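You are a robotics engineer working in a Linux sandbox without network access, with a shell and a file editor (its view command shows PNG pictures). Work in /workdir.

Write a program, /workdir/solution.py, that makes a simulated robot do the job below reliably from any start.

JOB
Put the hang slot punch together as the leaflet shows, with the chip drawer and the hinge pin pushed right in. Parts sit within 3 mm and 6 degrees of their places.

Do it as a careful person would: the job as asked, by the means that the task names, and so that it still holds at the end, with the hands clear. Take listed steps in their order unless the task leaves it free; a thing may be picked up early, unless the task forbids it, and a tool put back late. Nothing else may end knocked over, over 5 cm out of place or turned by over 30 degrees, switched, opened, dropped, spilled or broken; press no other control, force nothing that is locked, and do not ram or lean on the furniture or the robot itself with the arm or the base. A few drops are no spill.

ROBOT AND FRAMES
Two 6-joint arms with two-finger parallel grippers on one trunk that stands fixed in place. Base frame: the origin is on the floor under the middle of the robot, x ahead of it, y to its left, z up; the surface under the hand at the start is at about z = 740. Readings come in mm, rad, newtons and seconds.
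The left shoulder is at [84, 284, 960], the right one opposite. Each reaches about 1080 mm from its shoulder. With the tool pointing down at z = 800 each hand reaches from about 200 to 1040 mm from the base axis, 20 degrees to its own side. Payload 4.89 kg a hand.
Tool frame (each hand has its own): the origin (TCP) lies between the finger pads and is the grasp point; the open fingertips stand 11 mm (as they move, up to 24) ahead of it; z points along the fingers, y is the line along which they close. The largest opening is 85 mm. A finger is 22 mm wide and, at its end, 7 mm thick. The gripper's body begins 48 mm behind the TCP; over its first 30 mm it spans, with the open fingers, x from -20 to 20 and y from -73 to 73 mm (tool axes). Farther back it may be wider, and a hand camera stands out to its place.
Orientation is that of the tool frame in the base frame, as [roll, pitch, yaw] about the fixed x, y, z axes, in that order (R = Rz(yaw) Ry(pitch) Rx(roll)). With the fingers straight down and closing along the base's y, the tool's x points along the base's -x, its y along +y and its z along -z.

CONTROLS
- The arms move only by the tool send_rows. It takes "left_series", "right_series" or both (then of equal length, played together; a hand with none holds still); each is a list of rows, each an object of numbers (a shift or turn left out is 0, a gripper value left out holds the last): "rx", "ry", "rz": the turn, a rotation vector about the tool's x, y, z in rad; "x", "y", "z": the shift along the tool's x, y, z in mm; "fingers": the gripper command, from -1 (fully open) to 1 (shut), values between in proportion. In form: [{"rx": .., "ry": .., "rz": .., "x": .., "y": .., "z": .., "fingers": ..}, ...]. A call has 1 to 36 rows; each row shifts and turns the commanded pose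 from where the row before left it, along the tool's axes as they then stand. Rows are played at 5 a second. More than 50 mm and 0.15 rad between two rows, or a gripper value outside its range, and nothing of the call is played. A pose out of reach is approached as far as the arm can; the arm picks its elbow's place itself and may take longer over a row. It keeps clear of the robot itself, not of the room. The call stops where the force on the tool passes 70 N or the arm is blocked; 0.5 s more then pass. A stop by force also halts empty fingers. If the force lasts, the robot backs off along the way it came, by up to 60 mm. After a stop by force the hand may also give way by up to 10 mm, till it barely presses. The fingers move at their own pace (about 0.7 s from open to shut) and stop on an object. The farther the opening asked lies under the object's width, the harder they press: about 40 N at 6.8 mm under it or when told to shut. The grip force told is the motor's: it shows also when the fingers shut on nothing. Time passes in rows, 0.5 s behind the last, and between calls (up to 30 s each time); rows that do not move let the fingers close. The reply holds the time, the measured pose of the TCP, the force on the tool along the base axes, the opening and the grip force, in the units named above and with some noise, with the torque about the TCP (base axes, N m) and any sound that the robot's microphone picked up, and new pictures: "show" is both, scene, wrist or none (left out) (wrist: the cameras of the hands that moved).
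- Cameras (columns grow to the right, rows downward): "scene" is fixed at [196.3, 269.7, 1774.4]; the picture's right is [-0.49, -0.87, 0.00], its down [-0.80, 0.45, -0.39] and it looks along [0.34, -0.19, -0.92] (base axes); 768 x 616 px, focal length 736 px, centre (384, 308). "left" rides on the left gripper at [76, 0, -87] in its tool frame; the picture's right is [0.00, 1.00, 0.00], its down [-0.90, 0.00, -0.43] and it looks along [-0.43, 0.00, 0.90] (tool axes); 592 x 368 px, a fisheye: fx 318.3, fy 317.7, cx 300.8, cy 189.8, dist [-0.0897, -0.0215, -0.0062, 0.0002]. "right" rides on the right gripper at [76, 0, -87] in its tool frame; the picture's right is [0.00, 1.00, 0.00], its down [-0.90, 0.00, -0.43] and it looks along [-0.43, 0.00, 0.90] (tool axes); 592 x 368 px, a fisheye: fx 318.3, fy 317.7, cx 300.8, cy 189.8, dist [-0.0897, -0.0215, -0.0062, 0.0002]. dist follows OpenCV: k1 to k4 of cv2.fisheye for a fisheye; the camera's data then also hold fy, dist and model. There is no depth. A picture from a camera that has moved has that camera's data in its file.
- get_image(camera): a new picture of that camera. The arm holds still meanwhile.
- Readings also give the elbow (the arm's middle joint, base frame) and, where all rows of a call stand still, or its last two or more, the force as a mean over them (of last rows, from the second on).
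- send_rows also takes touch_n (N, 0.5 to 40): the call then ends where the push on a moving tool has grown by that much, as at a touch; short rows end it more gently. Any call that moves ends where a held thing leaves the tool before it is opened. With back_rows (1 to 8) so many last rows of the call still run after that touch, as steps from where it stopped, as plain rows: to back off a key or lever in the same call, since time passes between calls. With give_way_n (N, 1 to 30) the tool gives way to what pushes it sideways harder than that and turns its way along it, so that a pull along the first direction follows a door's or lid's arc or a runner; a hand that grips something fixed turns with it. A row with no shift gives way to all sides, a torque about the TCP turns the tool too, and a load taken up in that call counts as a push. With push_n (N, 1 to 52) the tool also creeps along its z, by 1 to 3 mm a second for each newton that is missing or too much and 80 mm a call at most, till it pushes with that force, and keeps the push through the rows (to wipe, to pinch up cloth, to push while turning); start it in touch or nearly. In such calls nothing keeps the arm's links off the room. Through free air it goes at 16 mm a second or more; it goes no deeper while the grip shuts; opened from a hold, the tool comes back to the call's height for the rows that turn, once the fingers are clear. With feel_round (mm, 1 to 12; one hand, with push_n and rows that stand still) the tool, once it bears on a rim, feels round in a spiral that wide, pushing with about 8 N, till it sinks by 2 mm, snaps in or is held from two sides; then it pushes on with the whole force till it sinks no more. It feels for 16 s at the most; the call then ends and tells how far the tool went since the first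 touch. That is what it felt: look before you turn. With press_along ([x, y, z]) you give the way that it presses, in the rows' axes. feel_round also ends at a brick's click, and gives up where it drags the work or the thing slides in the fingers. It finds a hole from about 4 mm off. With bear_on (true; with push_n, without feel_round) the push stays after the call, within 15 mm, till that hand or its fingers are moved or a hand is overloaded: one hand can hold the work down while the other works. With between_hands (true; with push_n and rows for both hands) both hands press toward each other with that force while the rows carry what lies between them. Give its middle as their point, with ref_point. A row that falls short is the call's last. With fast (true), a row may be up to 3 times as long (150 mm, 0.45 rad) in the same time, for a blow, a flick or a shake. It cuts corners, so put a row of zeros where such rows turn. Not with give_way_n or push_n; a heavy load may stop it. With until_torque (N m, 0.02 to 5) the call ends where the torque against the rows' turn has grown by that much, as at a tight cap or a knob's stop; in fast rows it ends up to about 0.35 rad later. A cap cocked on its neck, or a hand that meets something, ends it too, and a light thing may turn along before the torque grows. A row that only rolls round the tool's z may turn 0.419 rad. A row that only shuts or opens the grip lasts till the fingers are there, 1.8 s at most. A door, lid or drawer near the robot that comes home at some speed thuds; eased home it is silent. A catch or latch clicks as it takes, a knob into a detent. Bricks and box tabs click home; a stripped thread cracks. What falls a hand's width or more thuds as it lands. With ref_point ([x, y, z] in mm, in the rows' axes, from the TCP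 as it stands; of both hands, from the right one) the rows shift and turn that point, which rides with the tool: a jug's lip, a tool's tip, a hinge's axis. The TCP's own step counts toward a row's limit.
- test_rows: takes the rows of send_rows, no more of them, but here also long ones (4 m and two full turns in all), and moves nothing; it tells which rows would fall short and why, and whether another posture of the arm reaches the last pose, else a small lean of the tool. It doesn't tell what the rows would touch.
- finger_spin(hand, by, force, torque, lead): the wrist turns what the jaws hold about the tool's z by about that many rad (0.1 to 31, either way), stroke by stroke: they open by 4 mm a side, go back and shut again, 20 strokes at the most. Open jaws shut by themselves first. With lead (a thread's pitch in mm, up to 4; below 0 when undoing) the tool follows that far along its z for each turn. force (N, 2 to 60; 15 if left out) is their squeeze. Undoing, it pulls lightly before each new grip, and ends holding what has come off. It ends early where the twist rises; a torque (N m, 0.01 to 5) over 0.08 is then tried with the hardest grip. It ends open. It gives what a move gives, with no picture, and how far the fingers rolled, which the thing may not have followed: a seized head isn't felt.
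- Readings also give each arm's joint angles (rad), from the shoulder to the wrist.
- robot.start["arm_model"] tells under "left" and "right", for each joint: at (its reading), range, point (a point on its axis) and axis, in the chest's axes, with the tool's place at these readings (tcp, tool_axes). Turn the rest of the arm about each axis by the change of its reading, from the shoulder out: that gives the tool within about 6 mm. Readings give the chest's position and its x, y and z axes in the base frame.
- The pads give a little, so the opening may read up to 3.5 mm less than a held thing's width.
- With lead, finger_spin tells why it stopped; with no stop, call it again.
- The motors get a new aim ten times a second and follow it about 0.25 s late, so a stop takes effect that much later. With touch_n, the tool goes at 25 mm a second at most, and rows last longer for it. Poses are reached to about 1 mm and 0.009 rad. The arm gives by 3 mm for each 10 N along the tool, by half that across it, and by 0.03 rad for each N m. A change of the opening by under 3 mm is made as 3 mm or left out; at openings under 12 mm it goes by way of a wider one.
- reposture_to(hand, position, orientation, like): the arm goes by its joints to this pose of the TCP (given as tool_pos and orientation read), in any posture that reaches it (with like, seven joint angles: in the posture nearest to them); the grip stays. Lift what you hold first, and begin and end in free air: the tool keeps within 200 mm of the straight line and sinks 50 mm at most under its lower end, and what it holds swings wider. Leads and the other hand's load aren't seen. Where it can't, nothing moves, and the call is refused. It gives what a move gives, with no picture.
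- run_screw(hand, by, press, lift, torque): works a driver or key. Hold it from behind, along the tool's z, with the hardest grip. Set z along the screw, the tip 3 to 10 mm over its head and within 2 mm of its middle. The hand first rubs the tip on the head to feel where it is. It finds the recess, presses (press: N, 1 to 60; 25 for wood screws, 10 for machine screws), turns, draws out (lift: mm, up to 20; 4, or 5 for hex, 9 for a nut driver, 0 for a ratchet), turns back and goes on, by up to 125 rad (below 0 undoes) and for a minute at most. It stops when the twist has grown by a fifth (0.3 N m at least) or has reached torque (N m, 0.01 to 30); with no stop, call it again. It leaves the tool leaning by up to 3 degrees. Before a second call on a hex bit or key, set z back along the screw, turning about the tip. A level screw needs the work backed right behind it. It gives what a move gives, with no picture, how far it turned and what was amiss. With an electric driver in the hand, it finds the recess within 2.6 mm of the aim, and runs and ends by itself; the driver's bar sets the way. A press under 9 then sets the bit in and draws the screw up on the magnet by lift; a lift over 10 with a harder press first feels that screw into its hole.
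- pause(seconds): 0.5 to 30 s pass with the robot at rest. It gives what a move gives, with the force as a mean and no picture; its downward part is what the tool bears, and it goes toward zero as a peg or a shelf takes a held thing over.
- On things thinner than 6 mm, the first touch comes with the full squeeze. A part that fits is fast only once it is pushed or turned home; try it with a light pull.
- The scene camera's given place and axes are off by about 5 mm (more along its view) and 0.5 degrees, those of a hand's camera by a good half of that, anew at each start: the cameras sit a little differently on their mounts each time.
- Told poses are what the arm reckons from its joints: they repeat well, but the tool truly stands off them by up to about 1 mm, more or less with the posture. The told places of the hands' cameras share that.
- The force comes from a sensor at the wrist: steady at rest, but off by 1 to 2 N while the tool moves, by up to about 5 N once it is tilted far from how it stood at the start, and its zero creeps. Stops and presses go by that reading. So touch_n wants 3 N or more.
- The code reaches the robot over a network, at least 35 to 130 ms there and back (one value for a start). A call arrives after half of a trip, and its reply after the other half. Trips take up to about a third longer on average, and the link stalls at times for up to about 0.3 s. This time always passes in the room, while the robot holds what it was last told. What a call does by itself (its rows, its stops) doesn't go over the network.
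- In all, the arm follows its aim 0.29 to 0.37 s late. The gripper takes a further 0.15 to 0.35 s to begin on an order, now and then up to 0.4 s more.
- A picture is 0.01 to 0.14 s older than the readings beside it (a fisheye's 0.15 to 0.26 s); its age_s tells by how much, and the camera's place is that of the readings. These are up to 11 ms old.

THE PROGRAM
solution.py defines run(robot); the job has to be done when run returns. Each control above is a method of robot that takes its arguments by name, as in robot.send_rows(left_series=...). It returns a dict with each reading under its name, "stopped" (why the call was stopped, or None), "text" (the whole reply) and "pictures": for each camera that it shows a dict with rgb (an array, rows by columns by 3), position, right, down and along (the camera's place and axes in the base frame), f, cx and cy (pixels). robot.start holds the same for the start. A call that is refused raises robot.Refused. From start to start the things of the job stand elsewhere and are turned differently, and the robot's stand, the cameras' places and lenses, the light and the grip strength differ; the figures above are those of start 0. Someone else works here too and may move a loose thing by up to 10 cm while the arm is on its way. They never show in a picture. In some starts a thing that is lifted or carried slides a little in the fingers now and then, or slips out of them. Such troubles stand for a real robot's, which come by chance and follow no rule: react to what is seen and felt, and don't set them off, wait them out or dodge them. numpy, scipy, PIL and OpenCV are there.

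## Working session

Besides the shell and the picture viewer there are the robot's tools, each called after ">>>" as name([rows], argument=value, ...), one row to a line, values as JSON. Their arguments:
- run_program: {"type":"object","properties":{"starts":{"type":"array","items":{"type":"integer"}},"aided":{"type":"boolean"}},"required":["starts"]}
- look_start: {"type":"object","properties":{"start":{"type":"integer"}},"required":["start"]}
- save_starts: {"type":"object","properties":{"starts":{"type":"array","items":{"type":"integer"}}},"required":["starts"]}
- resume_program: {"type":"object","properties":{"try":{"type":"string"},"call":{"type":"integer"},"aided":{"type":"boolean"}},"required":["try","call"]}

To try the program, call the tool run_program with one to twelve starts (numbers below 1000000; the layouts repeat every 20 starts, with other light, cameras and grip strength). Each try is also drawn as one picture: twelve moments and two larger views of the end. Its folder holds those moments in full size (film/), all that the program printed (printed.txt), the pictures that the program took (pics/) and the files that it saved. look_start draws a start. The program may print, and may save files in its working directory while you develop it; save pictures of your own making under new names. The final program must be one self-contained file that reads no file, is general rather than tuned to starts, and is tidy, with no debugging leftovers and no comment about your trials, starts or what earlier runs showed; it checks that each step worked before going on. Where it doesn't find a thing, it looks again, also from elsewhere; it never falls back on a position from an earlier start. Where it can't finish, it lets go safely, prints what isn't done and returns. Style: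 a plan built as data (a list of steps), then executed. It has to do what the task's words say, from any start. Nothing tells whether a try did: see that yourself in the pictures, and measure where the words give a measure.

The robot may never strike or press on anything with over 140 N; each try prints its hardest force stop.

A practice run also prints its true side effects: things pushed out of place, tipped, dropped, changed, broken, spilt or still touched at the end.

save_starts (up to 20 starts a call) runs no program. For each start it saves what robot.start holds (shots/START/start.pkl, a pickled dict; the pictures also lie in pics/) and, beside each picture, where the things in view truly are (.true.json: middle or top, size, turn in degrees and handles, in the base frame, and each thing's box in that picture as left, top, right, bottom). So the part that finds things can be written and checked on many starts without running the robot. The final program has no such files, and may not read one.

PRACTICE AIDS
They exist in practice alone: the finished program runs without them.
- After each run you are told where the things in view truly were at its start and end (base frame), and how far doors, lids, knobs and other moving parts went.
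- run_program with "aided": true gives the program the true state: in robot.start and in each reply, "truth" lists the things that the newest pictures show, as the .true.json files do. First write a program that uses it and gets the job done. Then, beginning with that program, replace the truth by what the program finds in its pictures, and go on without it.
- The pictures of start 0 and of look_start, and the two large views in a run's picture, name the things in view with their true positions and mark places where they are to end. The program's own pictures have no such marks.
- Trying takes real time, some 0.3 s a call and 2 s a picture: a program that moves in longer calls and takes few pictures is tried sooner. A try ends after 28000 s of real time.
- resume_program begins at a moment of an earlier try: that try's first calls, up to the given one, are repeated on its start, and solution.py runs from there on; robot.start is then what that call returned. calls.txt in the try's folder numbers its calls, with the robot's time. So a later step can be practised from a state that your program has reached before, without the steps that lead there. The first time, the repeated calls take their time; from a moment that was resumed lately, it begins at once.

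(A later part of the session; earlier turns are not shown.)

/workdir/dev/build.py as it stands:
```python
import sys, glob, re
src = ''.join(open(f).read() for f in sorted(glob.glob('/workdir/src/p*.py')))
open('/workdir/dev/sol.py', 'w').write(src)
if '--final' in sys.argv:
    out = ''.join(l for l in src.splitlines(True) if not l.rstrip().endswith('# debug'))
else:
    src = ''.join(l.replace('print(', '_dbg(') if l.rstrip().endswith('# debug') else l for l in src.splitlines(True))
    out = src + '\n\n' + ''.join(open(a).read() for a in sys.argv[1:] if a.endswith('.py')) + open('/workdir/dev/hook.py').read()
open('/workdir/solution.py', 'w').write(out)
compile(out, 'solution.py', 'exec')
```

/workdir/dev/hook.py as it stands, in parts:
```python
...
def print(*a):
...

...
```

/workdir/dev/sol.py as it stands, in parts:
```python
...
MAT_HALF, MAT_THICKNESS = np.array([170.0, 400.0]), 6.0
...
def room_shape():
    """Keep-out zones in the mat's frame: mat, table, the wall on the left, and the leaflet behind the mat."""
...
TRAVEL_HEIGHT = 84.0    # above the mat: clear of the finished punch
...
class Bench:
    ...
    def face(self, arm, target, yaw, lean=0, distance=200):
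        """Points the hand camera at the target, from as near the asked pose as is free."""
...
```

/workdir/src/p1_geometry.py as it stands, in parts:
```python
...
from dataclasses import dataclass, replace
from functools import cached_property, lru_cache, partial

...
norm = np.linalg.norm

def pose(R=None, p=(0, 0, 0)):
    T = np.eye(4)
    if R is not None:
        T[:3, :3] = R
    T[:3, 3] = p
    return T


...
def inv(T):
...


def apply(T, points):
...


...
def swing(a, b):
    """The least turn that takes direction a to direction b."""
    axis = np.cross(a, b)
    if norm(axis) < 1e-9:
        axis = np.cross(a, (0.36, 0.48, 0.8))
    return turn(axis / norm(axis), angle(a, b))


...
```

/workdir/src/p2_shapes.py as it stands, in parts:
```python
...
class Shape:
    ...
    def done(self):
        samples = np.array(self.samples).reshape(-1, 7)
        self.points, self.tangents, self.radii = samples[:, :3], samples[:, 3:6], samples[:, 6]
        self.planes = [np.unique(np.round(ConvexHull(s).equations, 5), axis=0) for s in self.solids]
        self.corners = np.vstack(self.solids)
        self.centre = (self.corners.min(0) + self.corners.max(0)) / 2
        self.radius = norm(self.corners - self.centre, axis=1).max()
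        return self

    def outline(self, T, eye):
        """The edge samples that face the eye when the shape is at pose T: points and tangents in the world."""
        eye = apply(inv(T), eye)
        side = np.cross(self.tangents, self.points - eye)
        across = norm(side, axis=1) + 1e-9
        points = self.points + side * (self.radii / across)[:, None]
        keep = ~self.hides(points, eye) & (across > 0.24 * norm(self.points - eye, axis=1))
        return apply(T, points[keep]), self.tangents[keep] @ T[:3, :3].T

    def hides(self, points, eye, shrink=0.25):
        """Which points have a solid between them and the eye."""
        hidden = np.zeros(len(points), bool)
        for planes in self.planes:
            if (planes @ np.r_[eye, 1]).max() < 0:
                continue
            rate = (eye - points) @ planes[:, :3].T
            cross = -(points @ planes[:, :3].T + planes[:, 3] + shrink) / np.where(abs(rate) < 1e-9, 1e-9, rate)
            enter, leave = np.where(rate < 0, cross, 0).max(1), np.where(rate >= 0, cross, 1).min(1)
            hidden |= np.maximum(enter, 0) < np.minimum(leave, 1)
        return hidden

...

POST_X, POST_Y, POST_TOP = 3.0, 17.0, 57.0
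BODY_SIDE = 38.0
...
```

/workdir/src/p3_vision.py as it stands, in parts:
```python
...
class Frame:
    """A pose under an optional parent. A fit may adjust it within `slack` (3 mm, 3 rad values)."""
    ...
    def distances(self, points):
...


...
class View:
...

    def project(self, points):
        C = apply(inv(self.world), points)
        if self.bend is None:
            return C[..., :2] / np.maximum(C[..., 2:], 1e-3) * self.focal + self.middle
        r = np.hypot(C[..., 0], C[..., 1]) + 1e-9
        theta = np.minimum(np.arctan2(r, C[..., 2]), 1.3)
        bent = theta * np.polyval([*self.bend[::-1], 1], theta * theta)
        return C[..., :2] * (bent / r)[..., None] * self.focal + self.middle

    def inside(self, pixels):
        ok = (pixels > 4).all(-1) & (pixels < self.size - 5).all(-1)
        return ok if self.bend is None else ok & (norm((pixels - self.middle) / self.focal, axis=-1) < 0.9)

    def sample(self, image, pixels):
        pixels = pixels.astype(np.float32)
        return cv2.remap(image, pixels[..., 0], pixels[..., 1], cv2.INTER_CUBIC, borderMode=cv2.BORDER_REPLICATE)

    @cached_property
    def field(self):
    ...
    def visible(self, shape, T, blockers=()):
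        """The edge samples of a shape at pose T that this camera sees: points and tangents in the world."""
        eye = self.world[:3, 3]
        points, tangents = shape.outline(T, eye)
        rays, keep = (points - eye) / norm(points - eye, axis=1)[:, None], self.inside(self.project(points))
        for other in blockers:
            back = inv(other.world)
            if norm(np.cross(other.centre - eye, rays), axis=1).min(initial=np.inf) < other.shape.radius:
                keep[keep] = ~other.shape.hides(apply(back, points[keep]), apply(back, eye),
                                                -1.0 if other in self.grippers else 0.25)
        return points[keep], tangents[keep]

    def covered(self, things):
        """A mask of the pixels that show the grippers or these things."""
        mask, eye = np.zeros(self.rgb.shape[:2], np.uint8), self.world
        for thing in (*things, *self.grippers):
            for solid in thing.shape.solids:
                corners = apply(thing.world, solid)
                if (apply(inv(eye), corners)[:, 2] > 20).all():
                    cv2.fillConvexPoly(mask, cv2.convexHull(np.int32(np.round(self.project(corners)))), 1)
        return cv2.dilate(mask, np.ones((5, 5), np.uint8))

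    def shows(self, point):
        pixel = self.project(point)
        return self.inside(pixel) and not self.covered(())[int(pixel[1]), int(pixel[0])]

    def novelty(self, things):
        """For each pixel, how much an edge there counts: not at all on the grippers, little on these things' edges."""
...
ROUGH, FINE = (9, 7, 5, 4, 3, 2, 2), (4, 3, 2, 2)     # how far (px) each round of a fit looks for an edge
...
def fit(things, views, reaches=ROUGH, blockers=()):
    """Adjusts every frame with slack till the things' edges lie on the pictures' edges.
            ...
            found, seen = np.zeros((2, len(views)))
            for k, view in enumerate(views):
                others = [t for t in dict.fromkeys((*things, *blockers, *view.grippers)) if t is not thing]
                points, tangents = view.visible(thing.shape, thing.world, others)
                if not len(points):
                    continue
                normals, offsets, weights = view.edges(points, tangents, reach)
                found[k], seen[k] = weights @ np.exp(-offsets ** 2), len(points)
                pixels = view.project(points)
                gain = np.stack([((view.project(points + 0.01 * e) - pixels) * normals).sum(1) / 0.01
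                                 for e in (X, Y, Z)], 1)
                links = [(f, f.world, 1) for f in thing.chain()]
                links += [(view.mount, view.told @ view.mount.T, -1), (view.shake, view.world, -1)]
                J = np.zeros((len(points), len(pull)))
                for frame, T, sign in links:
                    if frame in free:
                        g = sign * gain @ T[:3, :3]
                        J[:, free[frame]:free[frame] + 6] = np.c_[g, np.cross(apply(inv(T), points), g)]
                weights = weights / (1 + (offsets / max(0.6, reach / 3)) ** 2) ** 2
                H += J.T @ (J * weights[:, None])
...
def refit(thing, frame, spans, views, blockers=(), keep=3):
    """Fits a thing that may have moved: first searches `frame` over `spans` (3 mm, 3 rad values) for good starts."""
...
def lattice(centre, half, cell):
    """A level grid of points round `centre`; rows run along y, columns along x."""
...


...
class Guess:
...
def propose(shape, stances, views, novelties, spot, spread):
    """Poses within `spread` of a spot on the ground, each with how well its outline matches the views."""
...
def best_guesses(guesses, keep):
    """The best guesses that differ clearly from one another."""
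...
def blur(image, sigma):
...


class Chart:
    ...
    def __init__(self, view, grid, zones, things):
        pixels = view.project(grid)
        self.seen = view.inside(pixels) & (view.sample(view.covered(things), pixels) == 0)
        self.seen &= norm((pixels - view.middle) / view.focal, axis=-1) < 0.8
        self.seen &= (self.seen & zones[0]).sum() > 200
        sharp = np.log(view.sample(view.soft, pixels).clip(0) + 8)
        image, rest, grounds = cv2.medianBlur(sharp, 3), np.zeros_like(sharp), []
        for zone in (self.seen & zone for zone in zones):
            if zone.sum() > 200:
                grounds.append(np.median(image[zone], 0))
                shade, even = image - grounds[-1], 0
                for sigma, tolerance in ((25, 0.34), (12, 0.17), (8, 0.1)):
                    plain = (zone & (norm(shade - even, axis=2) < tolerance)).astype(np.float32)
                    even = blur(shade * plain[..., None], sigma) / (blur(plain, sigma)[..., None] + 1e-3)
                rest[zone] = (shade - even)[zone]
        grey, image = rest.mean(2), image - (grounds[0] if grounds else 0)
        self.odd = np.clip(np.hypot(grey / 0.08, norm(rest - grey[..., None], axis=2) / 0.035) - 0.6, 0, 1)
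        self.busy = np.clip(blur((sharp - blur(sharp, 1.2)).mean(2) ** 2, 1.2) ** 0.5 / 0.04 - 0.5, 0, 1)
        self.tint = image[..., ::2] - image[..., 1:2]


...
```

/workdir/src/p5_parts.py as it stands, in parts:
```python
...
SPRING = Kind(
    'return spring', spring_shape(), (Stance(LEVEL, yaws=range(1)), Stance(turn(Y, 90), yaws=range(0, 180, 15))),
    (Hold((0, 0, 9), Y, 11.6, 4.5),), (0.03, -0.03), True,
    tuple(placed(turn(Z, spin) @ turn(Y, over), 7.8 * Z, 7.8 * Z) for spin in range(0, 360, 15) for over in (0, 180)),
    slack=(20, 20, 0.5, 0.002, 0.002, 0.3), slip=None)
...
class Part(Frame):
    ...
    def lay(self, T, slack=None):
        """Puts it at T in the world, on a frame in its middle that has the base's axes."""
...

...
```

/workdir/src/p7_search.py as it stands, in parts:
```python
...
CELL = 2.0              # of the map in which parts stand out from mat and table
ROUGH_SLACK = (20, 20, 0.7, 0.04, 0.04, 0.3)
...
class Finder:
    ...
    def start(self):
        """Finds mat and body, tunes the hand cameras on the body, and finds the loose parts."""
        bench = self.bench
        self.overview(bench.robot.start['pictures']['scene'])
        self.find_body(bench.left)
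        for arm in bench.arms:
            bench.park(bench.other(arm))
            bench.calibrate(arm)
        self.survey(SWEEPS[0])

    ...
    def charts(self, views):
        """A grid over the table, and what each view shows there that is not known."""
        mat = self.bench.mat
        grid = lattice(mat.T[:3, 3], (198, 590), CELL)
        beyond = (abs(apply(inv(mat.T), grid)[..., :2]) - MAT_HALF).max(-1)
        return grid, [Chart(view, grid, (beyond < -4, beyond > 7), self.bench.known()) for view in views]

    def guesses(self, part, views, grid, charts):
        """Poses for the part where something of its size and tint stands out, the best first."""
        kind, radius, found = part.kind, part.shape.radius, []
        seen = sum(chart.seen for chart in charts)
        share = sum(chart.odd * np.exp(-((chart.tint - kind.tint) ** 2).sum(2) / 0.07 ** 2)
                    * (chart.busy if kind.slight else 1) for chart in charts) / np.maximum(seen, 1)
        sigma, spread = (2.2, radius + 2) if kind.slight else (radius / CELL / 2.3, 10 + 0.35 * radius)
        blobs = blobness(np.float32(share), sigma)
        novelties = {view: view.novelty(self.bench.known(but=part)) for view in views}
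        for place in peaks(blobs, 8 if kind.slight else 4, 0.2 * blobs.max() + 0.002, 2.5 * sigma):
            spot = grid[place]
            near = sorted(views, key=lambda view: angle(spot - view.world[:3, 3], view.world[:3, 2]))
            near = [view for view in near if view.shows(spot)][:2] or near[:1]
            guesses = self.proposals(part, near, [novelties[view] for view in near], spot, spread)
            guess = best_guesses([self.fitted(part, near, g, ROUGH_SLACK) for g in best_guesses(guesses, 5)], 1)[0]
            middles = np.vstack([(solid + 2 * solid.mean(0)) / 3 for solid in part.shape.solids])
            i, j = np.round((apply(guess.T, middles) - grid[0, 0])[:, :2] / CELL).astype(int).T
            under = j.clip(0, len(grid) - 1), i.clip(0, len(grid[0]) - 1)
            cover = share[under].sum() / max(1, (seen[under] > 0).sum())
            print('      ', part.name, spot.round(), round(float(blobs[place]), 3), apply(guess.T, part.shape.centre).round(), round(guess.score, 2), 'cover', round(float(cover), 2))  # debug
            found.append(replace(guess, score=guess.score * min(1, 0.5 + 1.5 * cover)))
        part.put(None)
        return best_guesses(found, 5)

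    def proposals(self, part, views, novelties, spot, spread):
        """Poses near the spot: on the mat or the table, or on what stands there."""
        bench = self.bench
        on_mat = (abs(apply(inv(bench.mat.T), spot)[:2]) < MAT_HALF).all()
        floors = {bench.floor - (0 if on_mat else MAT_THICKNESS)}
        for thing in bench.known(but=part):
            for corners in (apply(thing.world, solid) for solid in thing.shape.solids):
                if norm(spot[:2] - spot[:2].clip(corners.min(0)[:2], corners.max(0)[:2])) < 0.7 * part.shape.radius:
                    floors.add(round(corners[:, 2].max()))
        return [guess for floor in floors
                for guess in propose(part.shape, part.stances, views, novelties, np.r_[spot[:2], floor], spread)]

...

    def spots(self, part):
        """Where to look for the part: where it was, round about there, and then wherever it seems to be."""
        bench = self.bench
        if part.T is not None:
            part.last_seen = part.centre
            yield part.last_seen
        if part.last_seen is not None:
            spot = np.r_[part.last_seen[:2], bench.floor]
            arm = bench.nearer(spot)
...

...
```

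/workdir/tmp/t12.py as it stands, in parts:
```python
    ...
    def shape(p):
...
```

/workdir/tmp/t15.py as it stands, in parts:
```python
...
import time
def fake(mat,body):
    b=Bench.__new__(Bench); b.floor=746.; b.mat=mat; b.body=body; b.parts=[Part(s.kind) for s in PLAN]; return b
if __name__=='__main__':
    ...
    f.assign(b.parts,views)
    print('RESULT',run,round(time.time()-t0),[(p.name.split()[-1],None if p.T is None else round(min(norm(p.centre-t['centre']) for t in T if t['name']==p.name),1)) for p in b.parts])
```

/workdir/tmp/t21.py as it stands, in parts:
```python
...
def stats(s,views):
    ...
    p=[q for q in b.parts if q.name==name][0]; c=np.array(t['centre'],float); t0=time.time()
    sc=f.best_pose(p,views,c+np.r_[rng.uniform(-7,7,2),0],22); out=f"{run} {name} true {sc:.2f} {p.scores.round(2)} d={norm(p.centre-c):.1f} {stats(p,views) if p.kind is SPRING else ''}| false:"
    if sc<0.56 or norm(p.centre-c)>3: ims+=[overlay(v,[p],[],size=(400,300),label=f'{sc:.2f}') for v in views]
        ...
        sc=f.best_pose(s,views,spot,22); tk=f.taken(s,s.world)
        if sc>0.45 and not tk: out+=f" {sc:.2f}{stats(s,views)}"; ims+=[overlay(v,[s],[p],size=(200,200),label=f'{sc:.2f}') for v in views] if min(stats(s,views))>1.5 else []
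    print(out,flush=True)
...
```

View /workdir/tmp/m1.png

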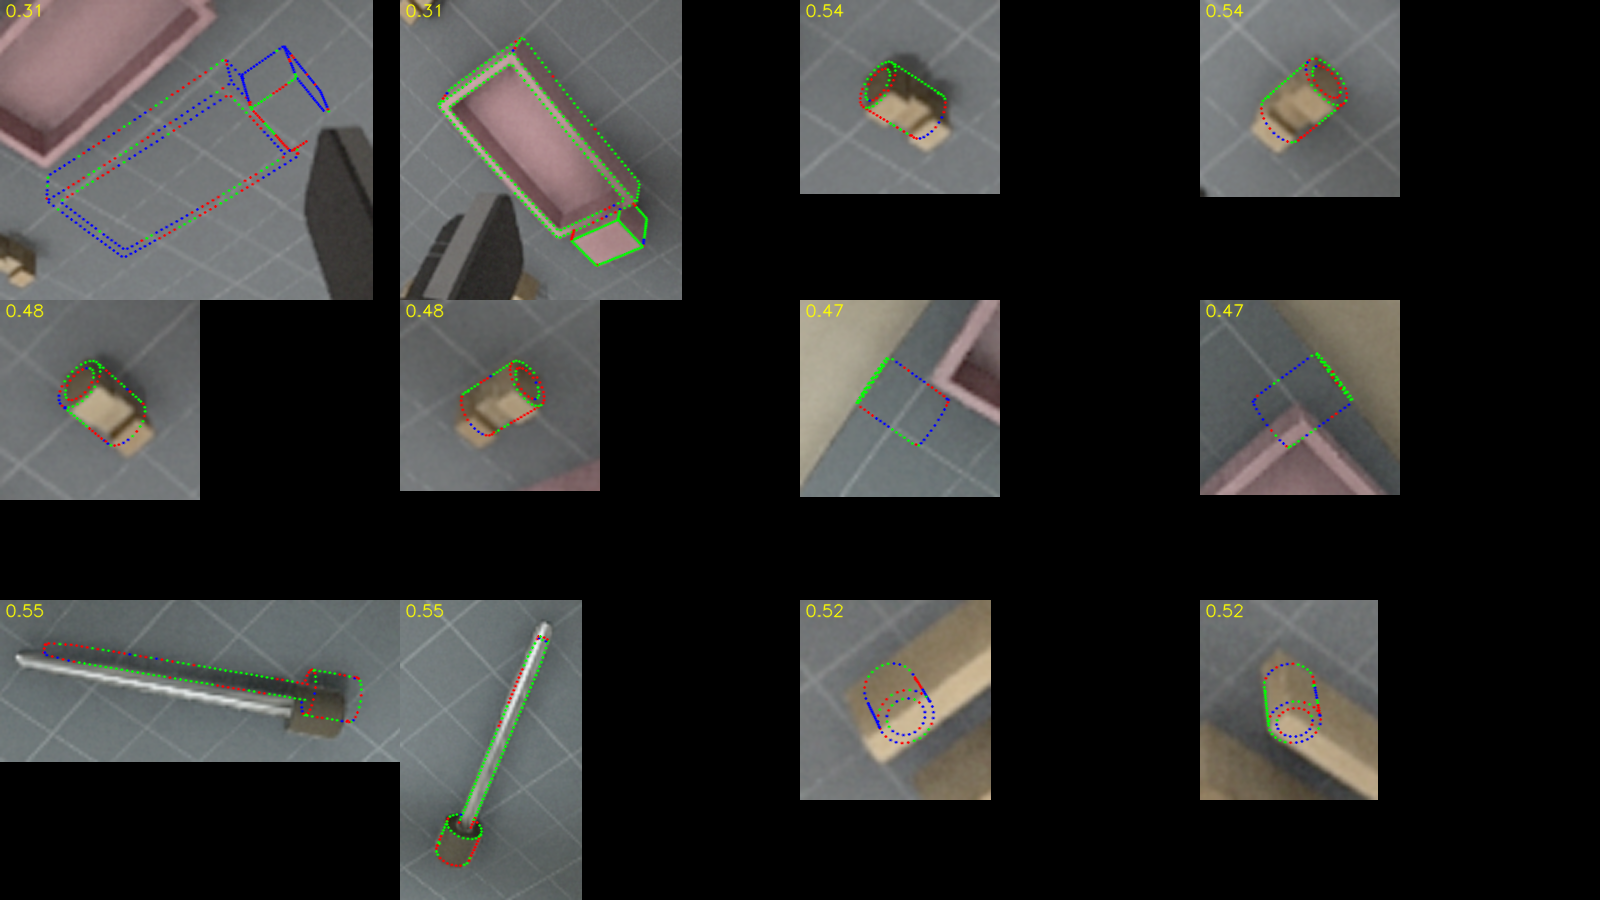

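```bash
cd /workdir; python3 - <<'E'
p='src/p3_vision.py'; s=open(p).read()
a=s.index('    def covered(self, things):'); b=s.index('    def shows(self')
s=s[:a]+'''    def silhouette(self, things):
        mask, eye = np.zeros(self.rgb.shape[:2], np.uint8), self.world
        for corners in (apply(thing.world, solid) for thing in things for solid in thing.shape.solids):
            if (apply(inv(eye), corners)[:, 2] > 20).all():
                cv2.fillConvexPoly(mask, cv2.convexHull(np.int32(np.round(self.project(corners)))), 1)
        return mask

    def covered(self, things=()):
        """A mask of the pixels that show the grippers or these things."""
        return cv2.dilate(self.silhouette([*things, *self.grippers]), np.ones((5, 5), np.uint8))

    @cached_property
    def detail(self):
        grey = np.log(self.soft + 8).mean(2)
        return abs(blur(grey, 0.7) - blur(grey, 3))

    def glitter(self, thing):
        """How much fine contrast there is where the thing should be; plain ground and shadows have little."""
        return cv2.mean(self.detail, cv2.erode(self.silhouette([thing]), np.ones((2, 2), np.uint8)))[0]

'''+s[b:]
s=s.replace("self.covered(())","self.covered()")
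open(p,'w').write(s)
p='src/p7_search.py'; s=open(p).read()
s=s.replace('''        grid = lattice(mat.T[:3, 3], (198, 590), CELL)''','''        grid = lattice(apply(mat.T, (-6, 0, 0)), (192, 590), CELL)''')
s=s.replace('''            guess = best_guesses([self.fitted(part, near, g, ROUGH_SLACK) for g in best_guesses(guesses, 5)], 1)[0]
''','''            guess = self.best_of(part, near, best_guesses(guesses, 5), ROUGH_SLACK, 1 if kind.slight else 2)
''')
a=s.index('        return [guess for floor in floors'); b=s.index('    def spots(')
s=s[:a]+'''        guesses = [guess for floor in floors
                   for guess in propose(part.shape, part.stances, views, novelties, np.r_[spot[:2], floor], spread)]
        return [replace(guess, score=guess.score * self.plausible(part, guess.T, 4))
                for guess in sorted(guesses, key=lambda g: -g.score)[:60]]

    def plausible(self, part, T, tolerance):
        """1 if the part rests on something at pose T; less the more it floats, or sinks into mat, table or rests."""
        bench, points = self.bench, apply(T, np.vstack([part.shape.points[::3], part.shape.corners]))
        gap = min(thing.distances(points).min() for thing in (bench.mat, bench.room))
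        if gap > tolerance:
            gap = max(0, min(thing.distances(points).min() for thing in bench.known(but=part)))
        return max(0.3, 1 - 0.12 * max(0, abs(gap) - tolerance))

    def fitted(self, part, views, guess, slack, search=False):
        """The guess after a fit, which leaves the part at that pose."""
        known, slack = self.bench.known(but=part), np.minimum(part.kind.slack, slack)
        for view in views:
            view.shake.T = view.shake.prior
        part.lay(guess.T, slack)
        if search:
            across = 0.3 * part.shape.radius
            refit(part, part.parent, np.minimum(slack, (across, across, 9, 0.15, 0.15, 0.1)), views, known)
        else:
            fit([part], views, (7, 5) + FINE if part.shape.radius > 20 else FINE, known)
        score = (part.score + part.scores.min()) / 2 * self.plausible(part, part.world, 2) - 0.03 * guess.unusual
        if part.kind.slight:
            score *= min(1, min(view.glitter(part) for view in views) / 0.045)
        return Guess(score, part.world, guess.unusual)

    def best_of(self, part, views, guesses, slack, keep):
        """Fits the guesses, searches round the best few, and leaves the part at the very best."""
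        guesses = best_guesses([self.fitted(part, views, guess, slack) for guess in guesses], keep)
        guesses += [self.fitted(part, views, guess, slack, search=True) for guess in guesses]
        return self.fitted(part, views, best_guesses(guesses, 1)[0], slack)

    # ---- one part in close views

    def best_pose(self, part, views, spot, spread, hints=()):
        """Leaves the part at the pose near the spot that fits best, and gives its score."""
        novelties = [view.novelty(self.bench.known(but=part)) for view in views]
        guesses = best_guesses(self.proposals(part, views, novelties, spot, spread), 4 + len(part.stances))
        return self.best_of(part, views, guesses + [Guess(0, T) for T in hints], np.inf, 2 + len(part.stances) // 3).score

'''+s[b:]
open(p,'w').write(s)
p='src/p1_geometry.py'; s=open(p).read()
s=s.replace(', lru_cache, partial',', lru_cache'); open(p,'w').write(s)
p='tmp/t15.py'; s=open(p).read()
s=s.replace("b.body=body;","b.body=body; b.room=Frame(np.eye(4),parent=mat,shape=room_shape());").replace("round(min(norm(p.centre-t['centre']) for t in T if t['name']==p.name),1))","float(round(min(norm(p.centre-t['centre']) for t in T if t['name']==p.name),1)))"); open(p,'w').write(s)
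p='tmp/t21.py'; s=open(p).read()
s=s.replace("{stats(p,views) if p.kind is SPRING else ''}","{[round(v.glitter(p),3) for v in views] if p.kind.slight else ''}").replace("if sc>0.45","if sc>0.4"); open(p,'w').write(s)
E
python3 dev/build.py; cd tmp; (python3 t21.py 0 > a.txt 2>&1 & python3 t21.py 1 > b.txt 2>&1; wait); cat a.txt b.txt;  (python3 t15.py 9_1 9_0 9_2 9_11 > a.txt 2>&1 & python3 t15.py 8_0 8_6 8_10 8_11 > b.txt 2>&1; wait); grep -h RESULT a.txt b.txt; tail -3 a.txt
```

```text
8_0 return spring true 0.72 [0.72 0.72] d=0.4 [0.115, 0.097]| false:
8_0 punch head true 0.74 [0.79 0.73] d=1.0 | false:
8_0 slot punch lever true 0.70 [0.84 0.65] d=1.1 | false:
8_11 return spring true 0.68 [0.68 0.68] d=0.5 [0.091, 0.076]| false:
8_11 punch head true 0.71 [0.7  0.74] d=1.1 | false:
8_11 slot punch lever true 0.68 [0.67 0.68] d=1.2 | false:
8_10 return spring true 0.61 [0.6  0.64] d=0.7 [0.062, 0.054]| false:
8_10 punch head true 0.58 [0.71 0.54] d=1.1 | false:
8_10 slot punch lever true 0.69 [0.74 0.67] d=2.0 | false:
8_6 return spring true 0.67 [0.69 0.67] d=0.6 [0.099, 0.086]| false: 0.46[8.2, 6.6]
8_6 punch head true 0.23 [0.26 0.22] d=20.2 | false:
8_6 slot punch lever true 0.72 [0.9  0.65] d=1.5 | false:
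7 die plate true 0.69 [0.66 0.75] d=0.7 | false:
7 return spring true 0.69 [0.73 0.68] d=0.2 [0.075, 0.091]| false:
8_0 return spring true 0.68 [0.74 0.66] d=0.5 [0.087, 0.08]| false:
8_0 chip drawer true 0.26 [0.13 0.69] d=1.8 | false:
8_0 hinge pin true 0.73 [0.78 0.72] d=1.0 [0.094, 0.047]| false: 0.43[9.7, 5.6]
8_11 return spring true 0.57 [0.66 0.54] d=1.0 [0.085, 0.06]| false:
8_11 chip drawer true 0.87 [0.86 0.89] d=1.3 | false:
8_11 hinge pin true 0.70 [0.69 0.73] d=1.7 [0.073, 0.071]| false:
8_10 return spring true 0.62 [0.67 0.6 ] d=0.4 [0.076, 0.062]| false:
8_10 chip drawer true 0.80 [0.78 0.84] d=1.6 | false:
8_10 hinge pin true 0.72 [0.71 0.77] d=1.7 [0.078, 0.044]| false:
8_6 return spring true 0.67 [0.73 0.65] d=0.7 [0.088, 0.081]| false:
8_6 chip drawer true 0.84 [0.83 0.87] d=1.5 | false:
8_6 hinge pin true 0.73 [0.75 0.72] d=1.4 [0.066, 0.074]| false:
7 guide block true 0.67 [0.66 0.69] d=0.3 | false:
7 return spring true 0.67 [0.7  0.66] d=0.5 [0.094, 0.085]| false:
RESULT 9_1 38 [('drawer', 1.2), ('plate', 6.6), ('block', 1.5), ('spring', 1.6), ('spring', 5.5), ('head', 0.9), ('lever', 1.1), ('pin', 1.7)]
RESULT 9_0 53 [('drawer', 1.6), ('plate', 1.5), ('block', 1.0), ('spring', 2.4), ('spring', 0.7), ('head', 1.2), ('lever', 1.1), ('pin', 3.3)]
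RESULT 9_2 57 [('drawer', 1.7), ('plate', 2.1), ('block', 1.0), ('spring', 8.5), ('spring', 7.1), ('head', 0.6), ('lever', 0.3), ('pin', 3.4)]
RESULT 9_11 55 [('drawer', 1.4), ('plate', 0.9), ('block', 0.8), ('spring', 114.6), ('spring', 3.2), ('head', 1.0), ('lever', 1.0), ('pin', 2.3)]
RESULT 8_0 40 [('drawer', 1.6), ('plate', 1.1), ('block', 0.4), ('spring', 0.4), ('spring', 6.9), ('head', 1.8), ('lever', 1.1), ('pin', 14.8)]
RESULT 8_6 55 [('drawer', 1.6), ('plate', 1.4), ('block', 0.9), ('spring', 1.1), ('spring', 0.9), ('head', 1.4), ('lever', 1.9), ('pin', 5.5)]
RESULT 8_10 66 [('drawer', 2.2), ('plate', 6.2), ('block', 1.1), ('spring', 2.6), ('spring', 6.4), ('head', 1.0), ('lever', 2.6), ('pin', 2.1)]
RESULT 8_11 52 [('drawer', 1.4), ('plate', 7.6), ('block', 2.3), ('spring', 1.0), ('spring', 2.4), ('head', 0.9), ('lever', 1.0), ('pin', 1.4)]
    return spring [546. 187. 752.] 0.4 
    return spring [546. 187. 752.] 0.4 
RESULT 9_11 55 [('drawer', 1.4), ('plate', 0.9), ('block', 0.8), ('spring', 114.6), ('spring', 3.2), ('head', 1.0), ('lever', 1.0), ('pin', 2.3)]
```

```bash
cd /workdir; python3 - <<'E'
p='src/p7_search.py'; s=open(p).read()
a=s.index('        bench = self.bench\n        on_mat'); b=s.index('        guesses = [guess for floor')
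s=s[:a]+'''        bench, floors = self.bench, set()
        for thing in (bench.room, *bench.known(but=part)):
            for corners in (apply(thing.world, solid) for solid in thing.shape.solids):
                if norm(spot[:2] - spot[:2].clip(corners.min(0)[:2], corners.max(0)[:2])) < 0.7 * part.shape.radius:
                    floors.add(round(corners[:, 2].max()))
        deep_on_mat = (abs(apply(inv(bench.mat.T), spot)[:2]) < MAT_HALF - 0.5 * part.shape.radius).all()
        floors = [z for z in floors if bench.floor - (3 if deep_on_mat else 9) < z < bench.floor + TRAVEL_HEIGHT]
'''+s[b:]
open(p,'w').write(s)
E
python3 dev/build.py; cd tmp; python3 -m cProfile -s cumtime t15.py 9_0 2>&1 | grep -v "^    [a-z ]" | head -50
```

```text
mat [531.808  84.05  745.427   0.001  -0.      0.   ] [0.39 0.56 0.86 0.82 0.77 0.82]
9_0 [-0.19163695  0.05042534 -0.5731606 ]
RESULT 9_0 50 [('drawer', 1.6), ('plate', 1.5), ('block', 1.0), ('spring', 2.4), ('spring', 0.7), ('head', 1.2), ('lever', 1.1), ('pin', 3.3)]

   Ordered by: cumulative time

   ncalls  tottime  percall  cumtime  percall filename:lineno(function)
    387/1    0.010    0.000   51.677   51.677 {built-in method builtins.exec}
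    13417    5.938    0.000   12.095    0.001 sol.py:149(hides)
   410492    7.660    0.000    7.660    0.000 {method 'reduce' of 'numpy.ufunc' objects}
    26142    3.930    0.000    7.231    0.000 sol.py:390(project)
    31582    1.001    0.000    3.268    0.000 numeric.py:1556(cross)
    97966    3.059    0.000    3.107    0.000 sol.py:44(apply)
   201896    0.203    0.000    2.666    0.000 {method 'max' of 'numpy.ndarray' objects}
    55401    0.724    0.000    2.572    0.000 _linalg.py:2623(norm)
   104791    1.867    0.000    2.564    0.000 _index_tricks_impl.py:344(__getitem__)
   201954    0.125    0.000    2.463    0.000 _methods.py:41(_amax)
    12128    0.426    0.000    2.300    0.000 sol.py:471(<genexpr>)
    95582    0.582    0.000    2.050    0.000 numeric.py:1482(moveaxis)
   108776    0.117    0.000    1.909    0.000 {method 'min' of 'numpy.ndarray' objects}
   108834    0.062    0.000    1.792    0.000 _methods.py:45(_amin)
    73413    0.636    0.000    1.418    0.000 sol.py:40(inv)
    26142    0.854    0.000    1.222    0.000 _polynomial_impl.py:711(polyval)
   191301    0.805    0.000    1.221    0.000 numeric.py:1420(normalize_axis_tuple)
    23605    0.027    0.000    1.208    0.000 _methods.py:66(_all)
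    11233    0.009    0.000    1.182    0.000 {built-in method builtins.min}
    12343    0.021    0.000    1.181    0.000 {method 'all' of 'numpy.ndarray' objects}
    474/1    0.005    0.000    1.094    1.094 <frozen importlib._bootstrap>:1349(_find_and_load)
    473/1    0.004    0.000    1.094    1.094 <frozen importlib._bootstrap>:1304(_find_and_load_unlocked)
    453/1    0.003    0.000    1.093    1.093 <frozen importlib._bootstrap>:911(_load_unlocked)
    368/1    0.002    0.000    1.093    1.093 <frozen importlib._bootstrap_external>:1017(exec_module)
   1117/3    0.004    0.000    1.093    0.364 <frozen importlib._bootstrap>:480(_call_with_frames_removed)
    84583    0.327    0.000    0.933    0.000 sol.py:24(pose)
   453/44    0.001    0.000    0.683    0.016 {built-in method builtins.__import__}
    90224    0.470    0.000    0.639    0.000 _twodim_base_impl.py:176(eye)
   339/87    0.002    0.000    0.547    0.006 <frozen importlib._bootstrap>:1398(_handle_fromlist)
    13553    0.024    0.000    0.508    0.000 {method 'sum' of 'numpy.ndarray' objects}
    13553    0.011    0.000    0.484    0.000 _methods.py:49(_sum)
    64/26    0.000    0.000    0.457    0.018 <frozen importlib._bootstrap_external>:1323(exec_module)
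    64/26    0.017    0.000    0.457    0.018 {built-in method _imp.exec_dynamic}
   962246    0.314    0.000    0.314    0.000 {built-in method builtins.isinstance}
    86960    0.302    0.000    0.302    0.000 {method 'astype' of 'numpy.ndarray' objects}
    26160    0.229    0.000    0.267    0.000 numeric.py:98(zeros_like)
    22625    0.082    0.000    0.241    0.000 fromnumeric.py:89(_wrapreduction_any_all)
    36402    0.227    0.000    0.227    0.000 sol.py:386(world)
   347230    0.219    0.000    0.219    0.000 {built-in method numpy.array}
12890/12265    0.010    0.000    0.218    0.000 {built-in method builtins.hasattr}
   382703    0.151    0.000    0.217    0.000 numeric.py:1469(<genexpr>)
    16322    0.037    0.000    0.216    0.000 fromnumeric.py:51(_wrapfunc)
    16893    0.029    0.000    0.206    0.000 fromnumeric.py:2589(all)
```

```bash
cd /workdir; python3 - <<'E'
p='src/p2_shapes.py'; s=open(p).read()
s=s.replace('''        self.planes = [np.unique(np.round(ConvexHull(s).equations, 5), axis=0) for s in self.solids]
''','''        planes = [np.unique(np.round(ConvexHull(s).equations, 4), axis=0) for s in self.solids]
        self.planes = np.float32([np.resize(p, (max(map(len, planes)), 4)) for p in planes])
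''')
a=s.index('    def hides('); b=s.index('POST_X, POST_Y')
s=s[:a]+'''    def heights(self, points):
        """For each solid, each of its faces and each point: how far the point is outside the face."""
        return self.planes @ np.vstack([np.transpose(points), np.ones(len(points))], dtype=np.float32)

    def hides(self, points, eye, shrink=0.25):
        """Which points have a solid between them and the eye."""
        start, end = self.heights(points) + shrink, self.heights([eye]) + shrink
        drop = start - end
        crossing = start / np.where(drop == 0, 1e-9, drop)
        enter, leave = np.where(drop >= 0, crossing, 0).max(1), np.where(drop < 0, crossing, 1).min(1)
        return ((np.maximum(enter, 0) < np.minimum(leave, 1)) & (end.max(1) > 0)).any(0)

    def distances(self, points):
        """At least how far each point is from the solids; below 0 inside."""
        return self.heights(points).max(1).min(0)


'''+s[b:]
s=s.replace('np.cross(self.tangents','cross(self.tangents')
open(p,'w').write(s)
p='src/p1_geometry.py'; s=open(p).read()
s=s.replace('''def pose(R=None''','''def cross(a, b):
    return a[..., (1, 2, 0)] * b[..., (2, 0, 1)] - a[..., (2, 0, 1)] * b[..., (1, 2, 0)]


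def pose(R=None''').replace("np.cross(a, (0.36, 0.48, 0.8))","cross(a, np.array([0.36, 0.48, 0.8]))").replace('np.cross(','cross(')
open(p,'w').write(s)
p='src/p3_vision.py'; s=open(p).read()
s=s.replace('np.cross(','cross(')
a=s.index('    def project('); b=s.index('    def sample(')
s=s[:a]+'''    def project(self, points):
        back = inv(self.world)
        x, y, z = np.tensordot(back[:3, :3], points, (1, -1)) + back[:3, 3].reshape((3,) + (1,) * (np.ndim(points) - 1))
        if self.bend is None:
            scale = 1 / np.maximum(z, 1e-3)
        else:
            r = np.sqrt(x * x + y * y) + 1e-9
            theta = np.minimum(np.arctan2(r, z), 1.3)
            (k1, k2, k3, k4), t = self.bend, theta * theta
            scale = theta / r * (1 + t * (k1 + t * (k2 + t * (k3 + t * k4))))
        return np.stack([x * scale * self.focal[0] + self.middle[0], y * scale * self.focal[1] + self.middle[1]], -1)

    def inside(self, pixels, field=0.9):
        u, v = pixels[..., 0], pixels[..., 1]
        ok = (u > 4) & (v > 4) & (u < self.size[0] - 5) & (v < self.size[1] - 5)
        return ok & ((u - self.middle[0]) ** 2 + (v - self.middle[1]) ** 2 < (field * self.focal[0]) ** 2)

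'''+s[b:]
s=s.replace('''        self.seen = view.inside(pixels) & (view.sample(view.covered(things), pixels) == 0)
        self.seen &= norm((pixels - view.middle) / view.focal, axis=-1) < 0.8
''','''        self.seen = view.inside(pixels, 0.8) & (view.sample(view.covered(things), pixels) == 0)
''')
s=s.replace('''                pixels = view.project(points)
                gain = np.stack([((view.project(points + 0.01 * e) - pixels) * normals).sum(1) / 0.01
                                 for e in (X, Y, Z)], 1)
''','''                pixels = view.project(points + 0.01 * np.array([0 * X, X, Y, Z])[:, None])
                gain = ((pixels[1:] - pixels[0]) * normals).sum(2).T / 0.01
''')
open(p,'w').write(s)
p='src/p4_arm.py'; s=open(p).read()
s=s.replace('np.cross(','cross('); open(p,'w').write(s)
E
python3 dev/build.py; cd tmp; python3 -m cProfile -s tottime t15.py 9_0 2>&1 | grep -v "^    [a-z][a-z]" | head -36
```

```text
mat [531.808  84.05  745.427   0.001  -0.      0.   ] [0.39 0.56 0.86 0.82 0.77 0.82]
9_0 [-0.19163695  0.05042534 -0.5731606 ]
       chip drawer [406. -82. 745.] 0.157 [ 407. -100.  753.] 0.83 cover 0.96
       chip drawer [ 404. -132.  745.] 0.102 [407. -99. 754.] 0.79 cover 0.96
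       die plate [632. 142. 745.] 0.22 [620. 113. 747.] 0.26 cover 0.0
       die plate [446. 234. 745.] 0.185 [444. 254. 754.] 0.67 cover 0.64
       die plate [448. 280. 745.] 0.156 [442. 253. 748.] 0.46 cover 0.8
       die plate [560. 282. 745.] 0.141 [562. 252. 750.] 0.56 cover 0.76
       guide block [632. 140. 745.] 0.228 [613. 112. 750.] 0.27 cover 0.0
       guide block [560. 282. 745.] 0.183 [558. 254. 755.] 0.83 cover 0.91
       guide block [448. 280. 745.] 0.182 [450. 255. 757.] 0.51 cover 0.66
       guide block [560. 232. 745.] 0.15 [558. 254. 756.] 0.84 cover 0.91
       punch head [536. 524. 745.] 0.103 [551. 519. 747.] 0.77 cover 0.31
       punch head [632. -18. 745.] 0.038 [626. -23. 754.] 0.29 cover 0.16
       punch head [580. 528. 745.] 0.032 [562. 524. 748.] 0.37 cover 0.43
       slot punch lever [670.  -4. 745.] 0.13 [651. -13. 753.] 0.93 cover 0.72
       slot punch lever [608. -28. 745.] 0.056 [651. -14. 753.] 0.76 cover 0.72
       slot punch lever [538. 498. 745.] 0.038 [570. 514. 747.] 0.26 cover 0.14
       slot punch lever [ 412. -252.  745.] 0.037 [ 423. -281.  753.] 0.31 cover 0.0
       hinge pin [648. 240. 745.] 0.216 [696. 201. 751.] 0.28 cover 0.0
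       hinge pin [514. 398. 745.] 0.15 [490. 348. 751.] 0.3 cover 0.0
       hinge pin [ 402. -178.  745.] 0.104 [ 411. -215.  751.] 0.71 cover 0.43
       hinge pin [468. 286. 745.] 0.074 [426. 288. 750.] 0.19 cover 0.24
       hinge pin [ 412. -244.  745.] 0.073 [ 411. -215.  751.] 0.71 cover 0.43
       hinge pin [ 410. -258.  745.] 0.073 [ 411. -215.  750.] 0.71 cover 0.47
       hinge pin [544. 288. 745.] 0.07 [537. 270. 767.] 0.31 cover 0.0
       hinge pin [404. -52. 745.] 0.063 [ 394. -103.  751.] 0.61 cover 0.0
       return spring [646. 238. 745.] 0.241 [645. 238. 754.] 0.69 cover 0.96
       return spring [514. 400. 745.] 0.168 [511. 395. 754.] 0.68 cover 0.62
       return spring [542. 288. 745.] 0.136 [547. 288. 752.] 0.38 cover 0.56
       return spring [594. -70. 745.] 0.119 [595. -84. 765.] 0.42 cover 0.0
       return spring [532. -70. 745.] 0.106 [530. -81. 754.] 0.29 cover 0.0
       return spring [468. 286. 745.] 0.105 [465. 284. 751.] 0.24 cover 0.98
       return spring [424. -68. 745.] 0.104 [416. -57. 752.] 0.76 cover 0.91
       return spring [610. 132. 745.] 0.1 [606. 139. 752.] 0.23 cover 0.21
RESULT 9_0 31 [('drawer', 1.6), ('plate', 1.5), ('block', 1.0), ('spring', 2.4), ('spring', 0.7), ('head', 1.2), ('lever', 1.1), ('pin', 3.3)]
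```

```bash
cd /workdir/tmp; python3 -m cProfile -o prof.out t15.py 9_0 >/dev/null 2>&1; python3 -c "
import pstats; s=pstats.Stats('prof.out'); s.sort_stats('tottime').print_stats(14); s.sort_stats('cumtime').print_stats('sol.py',18)" | cut -c1-130 | grep -v '^$'; echo $OMP_NUM_THREADS $OPENBLAS_NUM_THREADS; python3 -c "import cv2; print(cv2.getNumThreads())"
```

```text
Thu Dec 24 13:05:20 2026    prof.out
         4946340 function calls (4905239 primitive calls) in 35.190 seconds
   Ordered by: internal time
   List reduced from 2412 to 14 due to restriction <14>
   ncalls  tottime  percall  cumtime  percall filename:lineno(function)
     9694    2.734    0.000    2.734    0.000 {remap}
      397    2.603    0.007    2.603    0.007 {GaussianBlur}
    17046    2.498    0.000    4.980    0.000 /workdir/dev/sol.py:395(project)
   171204    2.185    0.000    2.185    0.000 {method 'reduce' of 'numpy.ufunc' objects}
    71824    1.887    0.000    1.925    0.000 /workdir/dev/sol.py:48(apply)
    13417    1.687    0.000    3.628    0.000 /workdir/dev/sol.py:158(hides)
     1080    1.154    0.001    2.344    0.002 /workdir/dev/sol.py:567(<genexpr>)
       59    1.092    0.019    5.921    0.100 /workdir/dev/sol.py:599(propose)
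    78210    0.988    0.000    0.988    0.000 {method 'reshape' of 'numpy.ndarray' objects}
    31582    0.933    0.000    0.933    0.000 /workdir/dev/sol.py:24(cross)
     3032    0.922    0.000    4.497    0.001 /workdir/dev/sol.py:472(edges)
      341    0.675    0.002   14.170    0.042 /workdir/dev/sol.py:499(fit)
    64317    0.619    0.000    1.306    0.000 /workdir/dev/sol.py:44(inv)
Thu Dec 24 13:05:20 2026    prof.out
         4946340 function calls (4905239 primitive calls) in 35.190 seconds
   Ordered by: cumulative time
   List reduced from 2412 to 130 due to restriction <'sol.py'>
   List reduced from 130 to 18 due to restriction <18>
   ncalls  tottime  percall  cumtime  percall filename:lineno(function)
        1    0.001    0.001   32.885   32.885 /workdir/dev/sol.py:1140(assign)
        7    0.019    0.003   28.675    4.096 /workdir/dev/sol.py:1165(guesses)
       33    0.001    0.000   20.485    0.621 /workdir/dev/sol.py:1227(best_of)
      248    0.014    0.000   20.476    0.083 /workdir/dev/sol.py:1211(fitted)
      341    0.675    0.002   14.170    0.042 /workdir/dev/sol.py:499(fit)
       51    0.143    0.003   12.601    0.247 /workdir/dev/sol.py:552(refit)
       33    0.014    0.000    6.513    0.197 /workdir/dev/sol.py:1189(proposals)
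     3272    0.458    0.000    6.404    0.002 /workdir/dev/sol.py:427(visible)
       59    1.092    0.019    5.921    0.100 /workdir/dev/sol.py:599(propose)
       51    0.003    0.000    5.774    0.113 /workdir/dev/sol.py:537(best_fit)
    17046    2.498    0.000    4.980    0.000 /workdir/dev/sol.py:395(project)
     3032    0.922    0.000    4.497    0.001 /workdir/dev/sol.py:472(edges)
        3    0.007    0.002    4.194    1.398 /workdir/dev/sol.py:1158(charts)
       18    0.498    0.028    4.152    0.231 /workdir/dev/sol.py:645(__init__)
      360    0.542    0.002    4.042    0.011 /workdir/dev/sol.py:420(match)
    13417    1.687    0.000    3.628    0.000 /workdir/dev/sol.py:158(hides)
     6500    0.592    0.000    3.195    0.000 /workdir/dev/sol.py:145(outline)
     9694    0.041    0.000    2.898    0.000 /workdir/dev/sol.py:412(sample)

2
```

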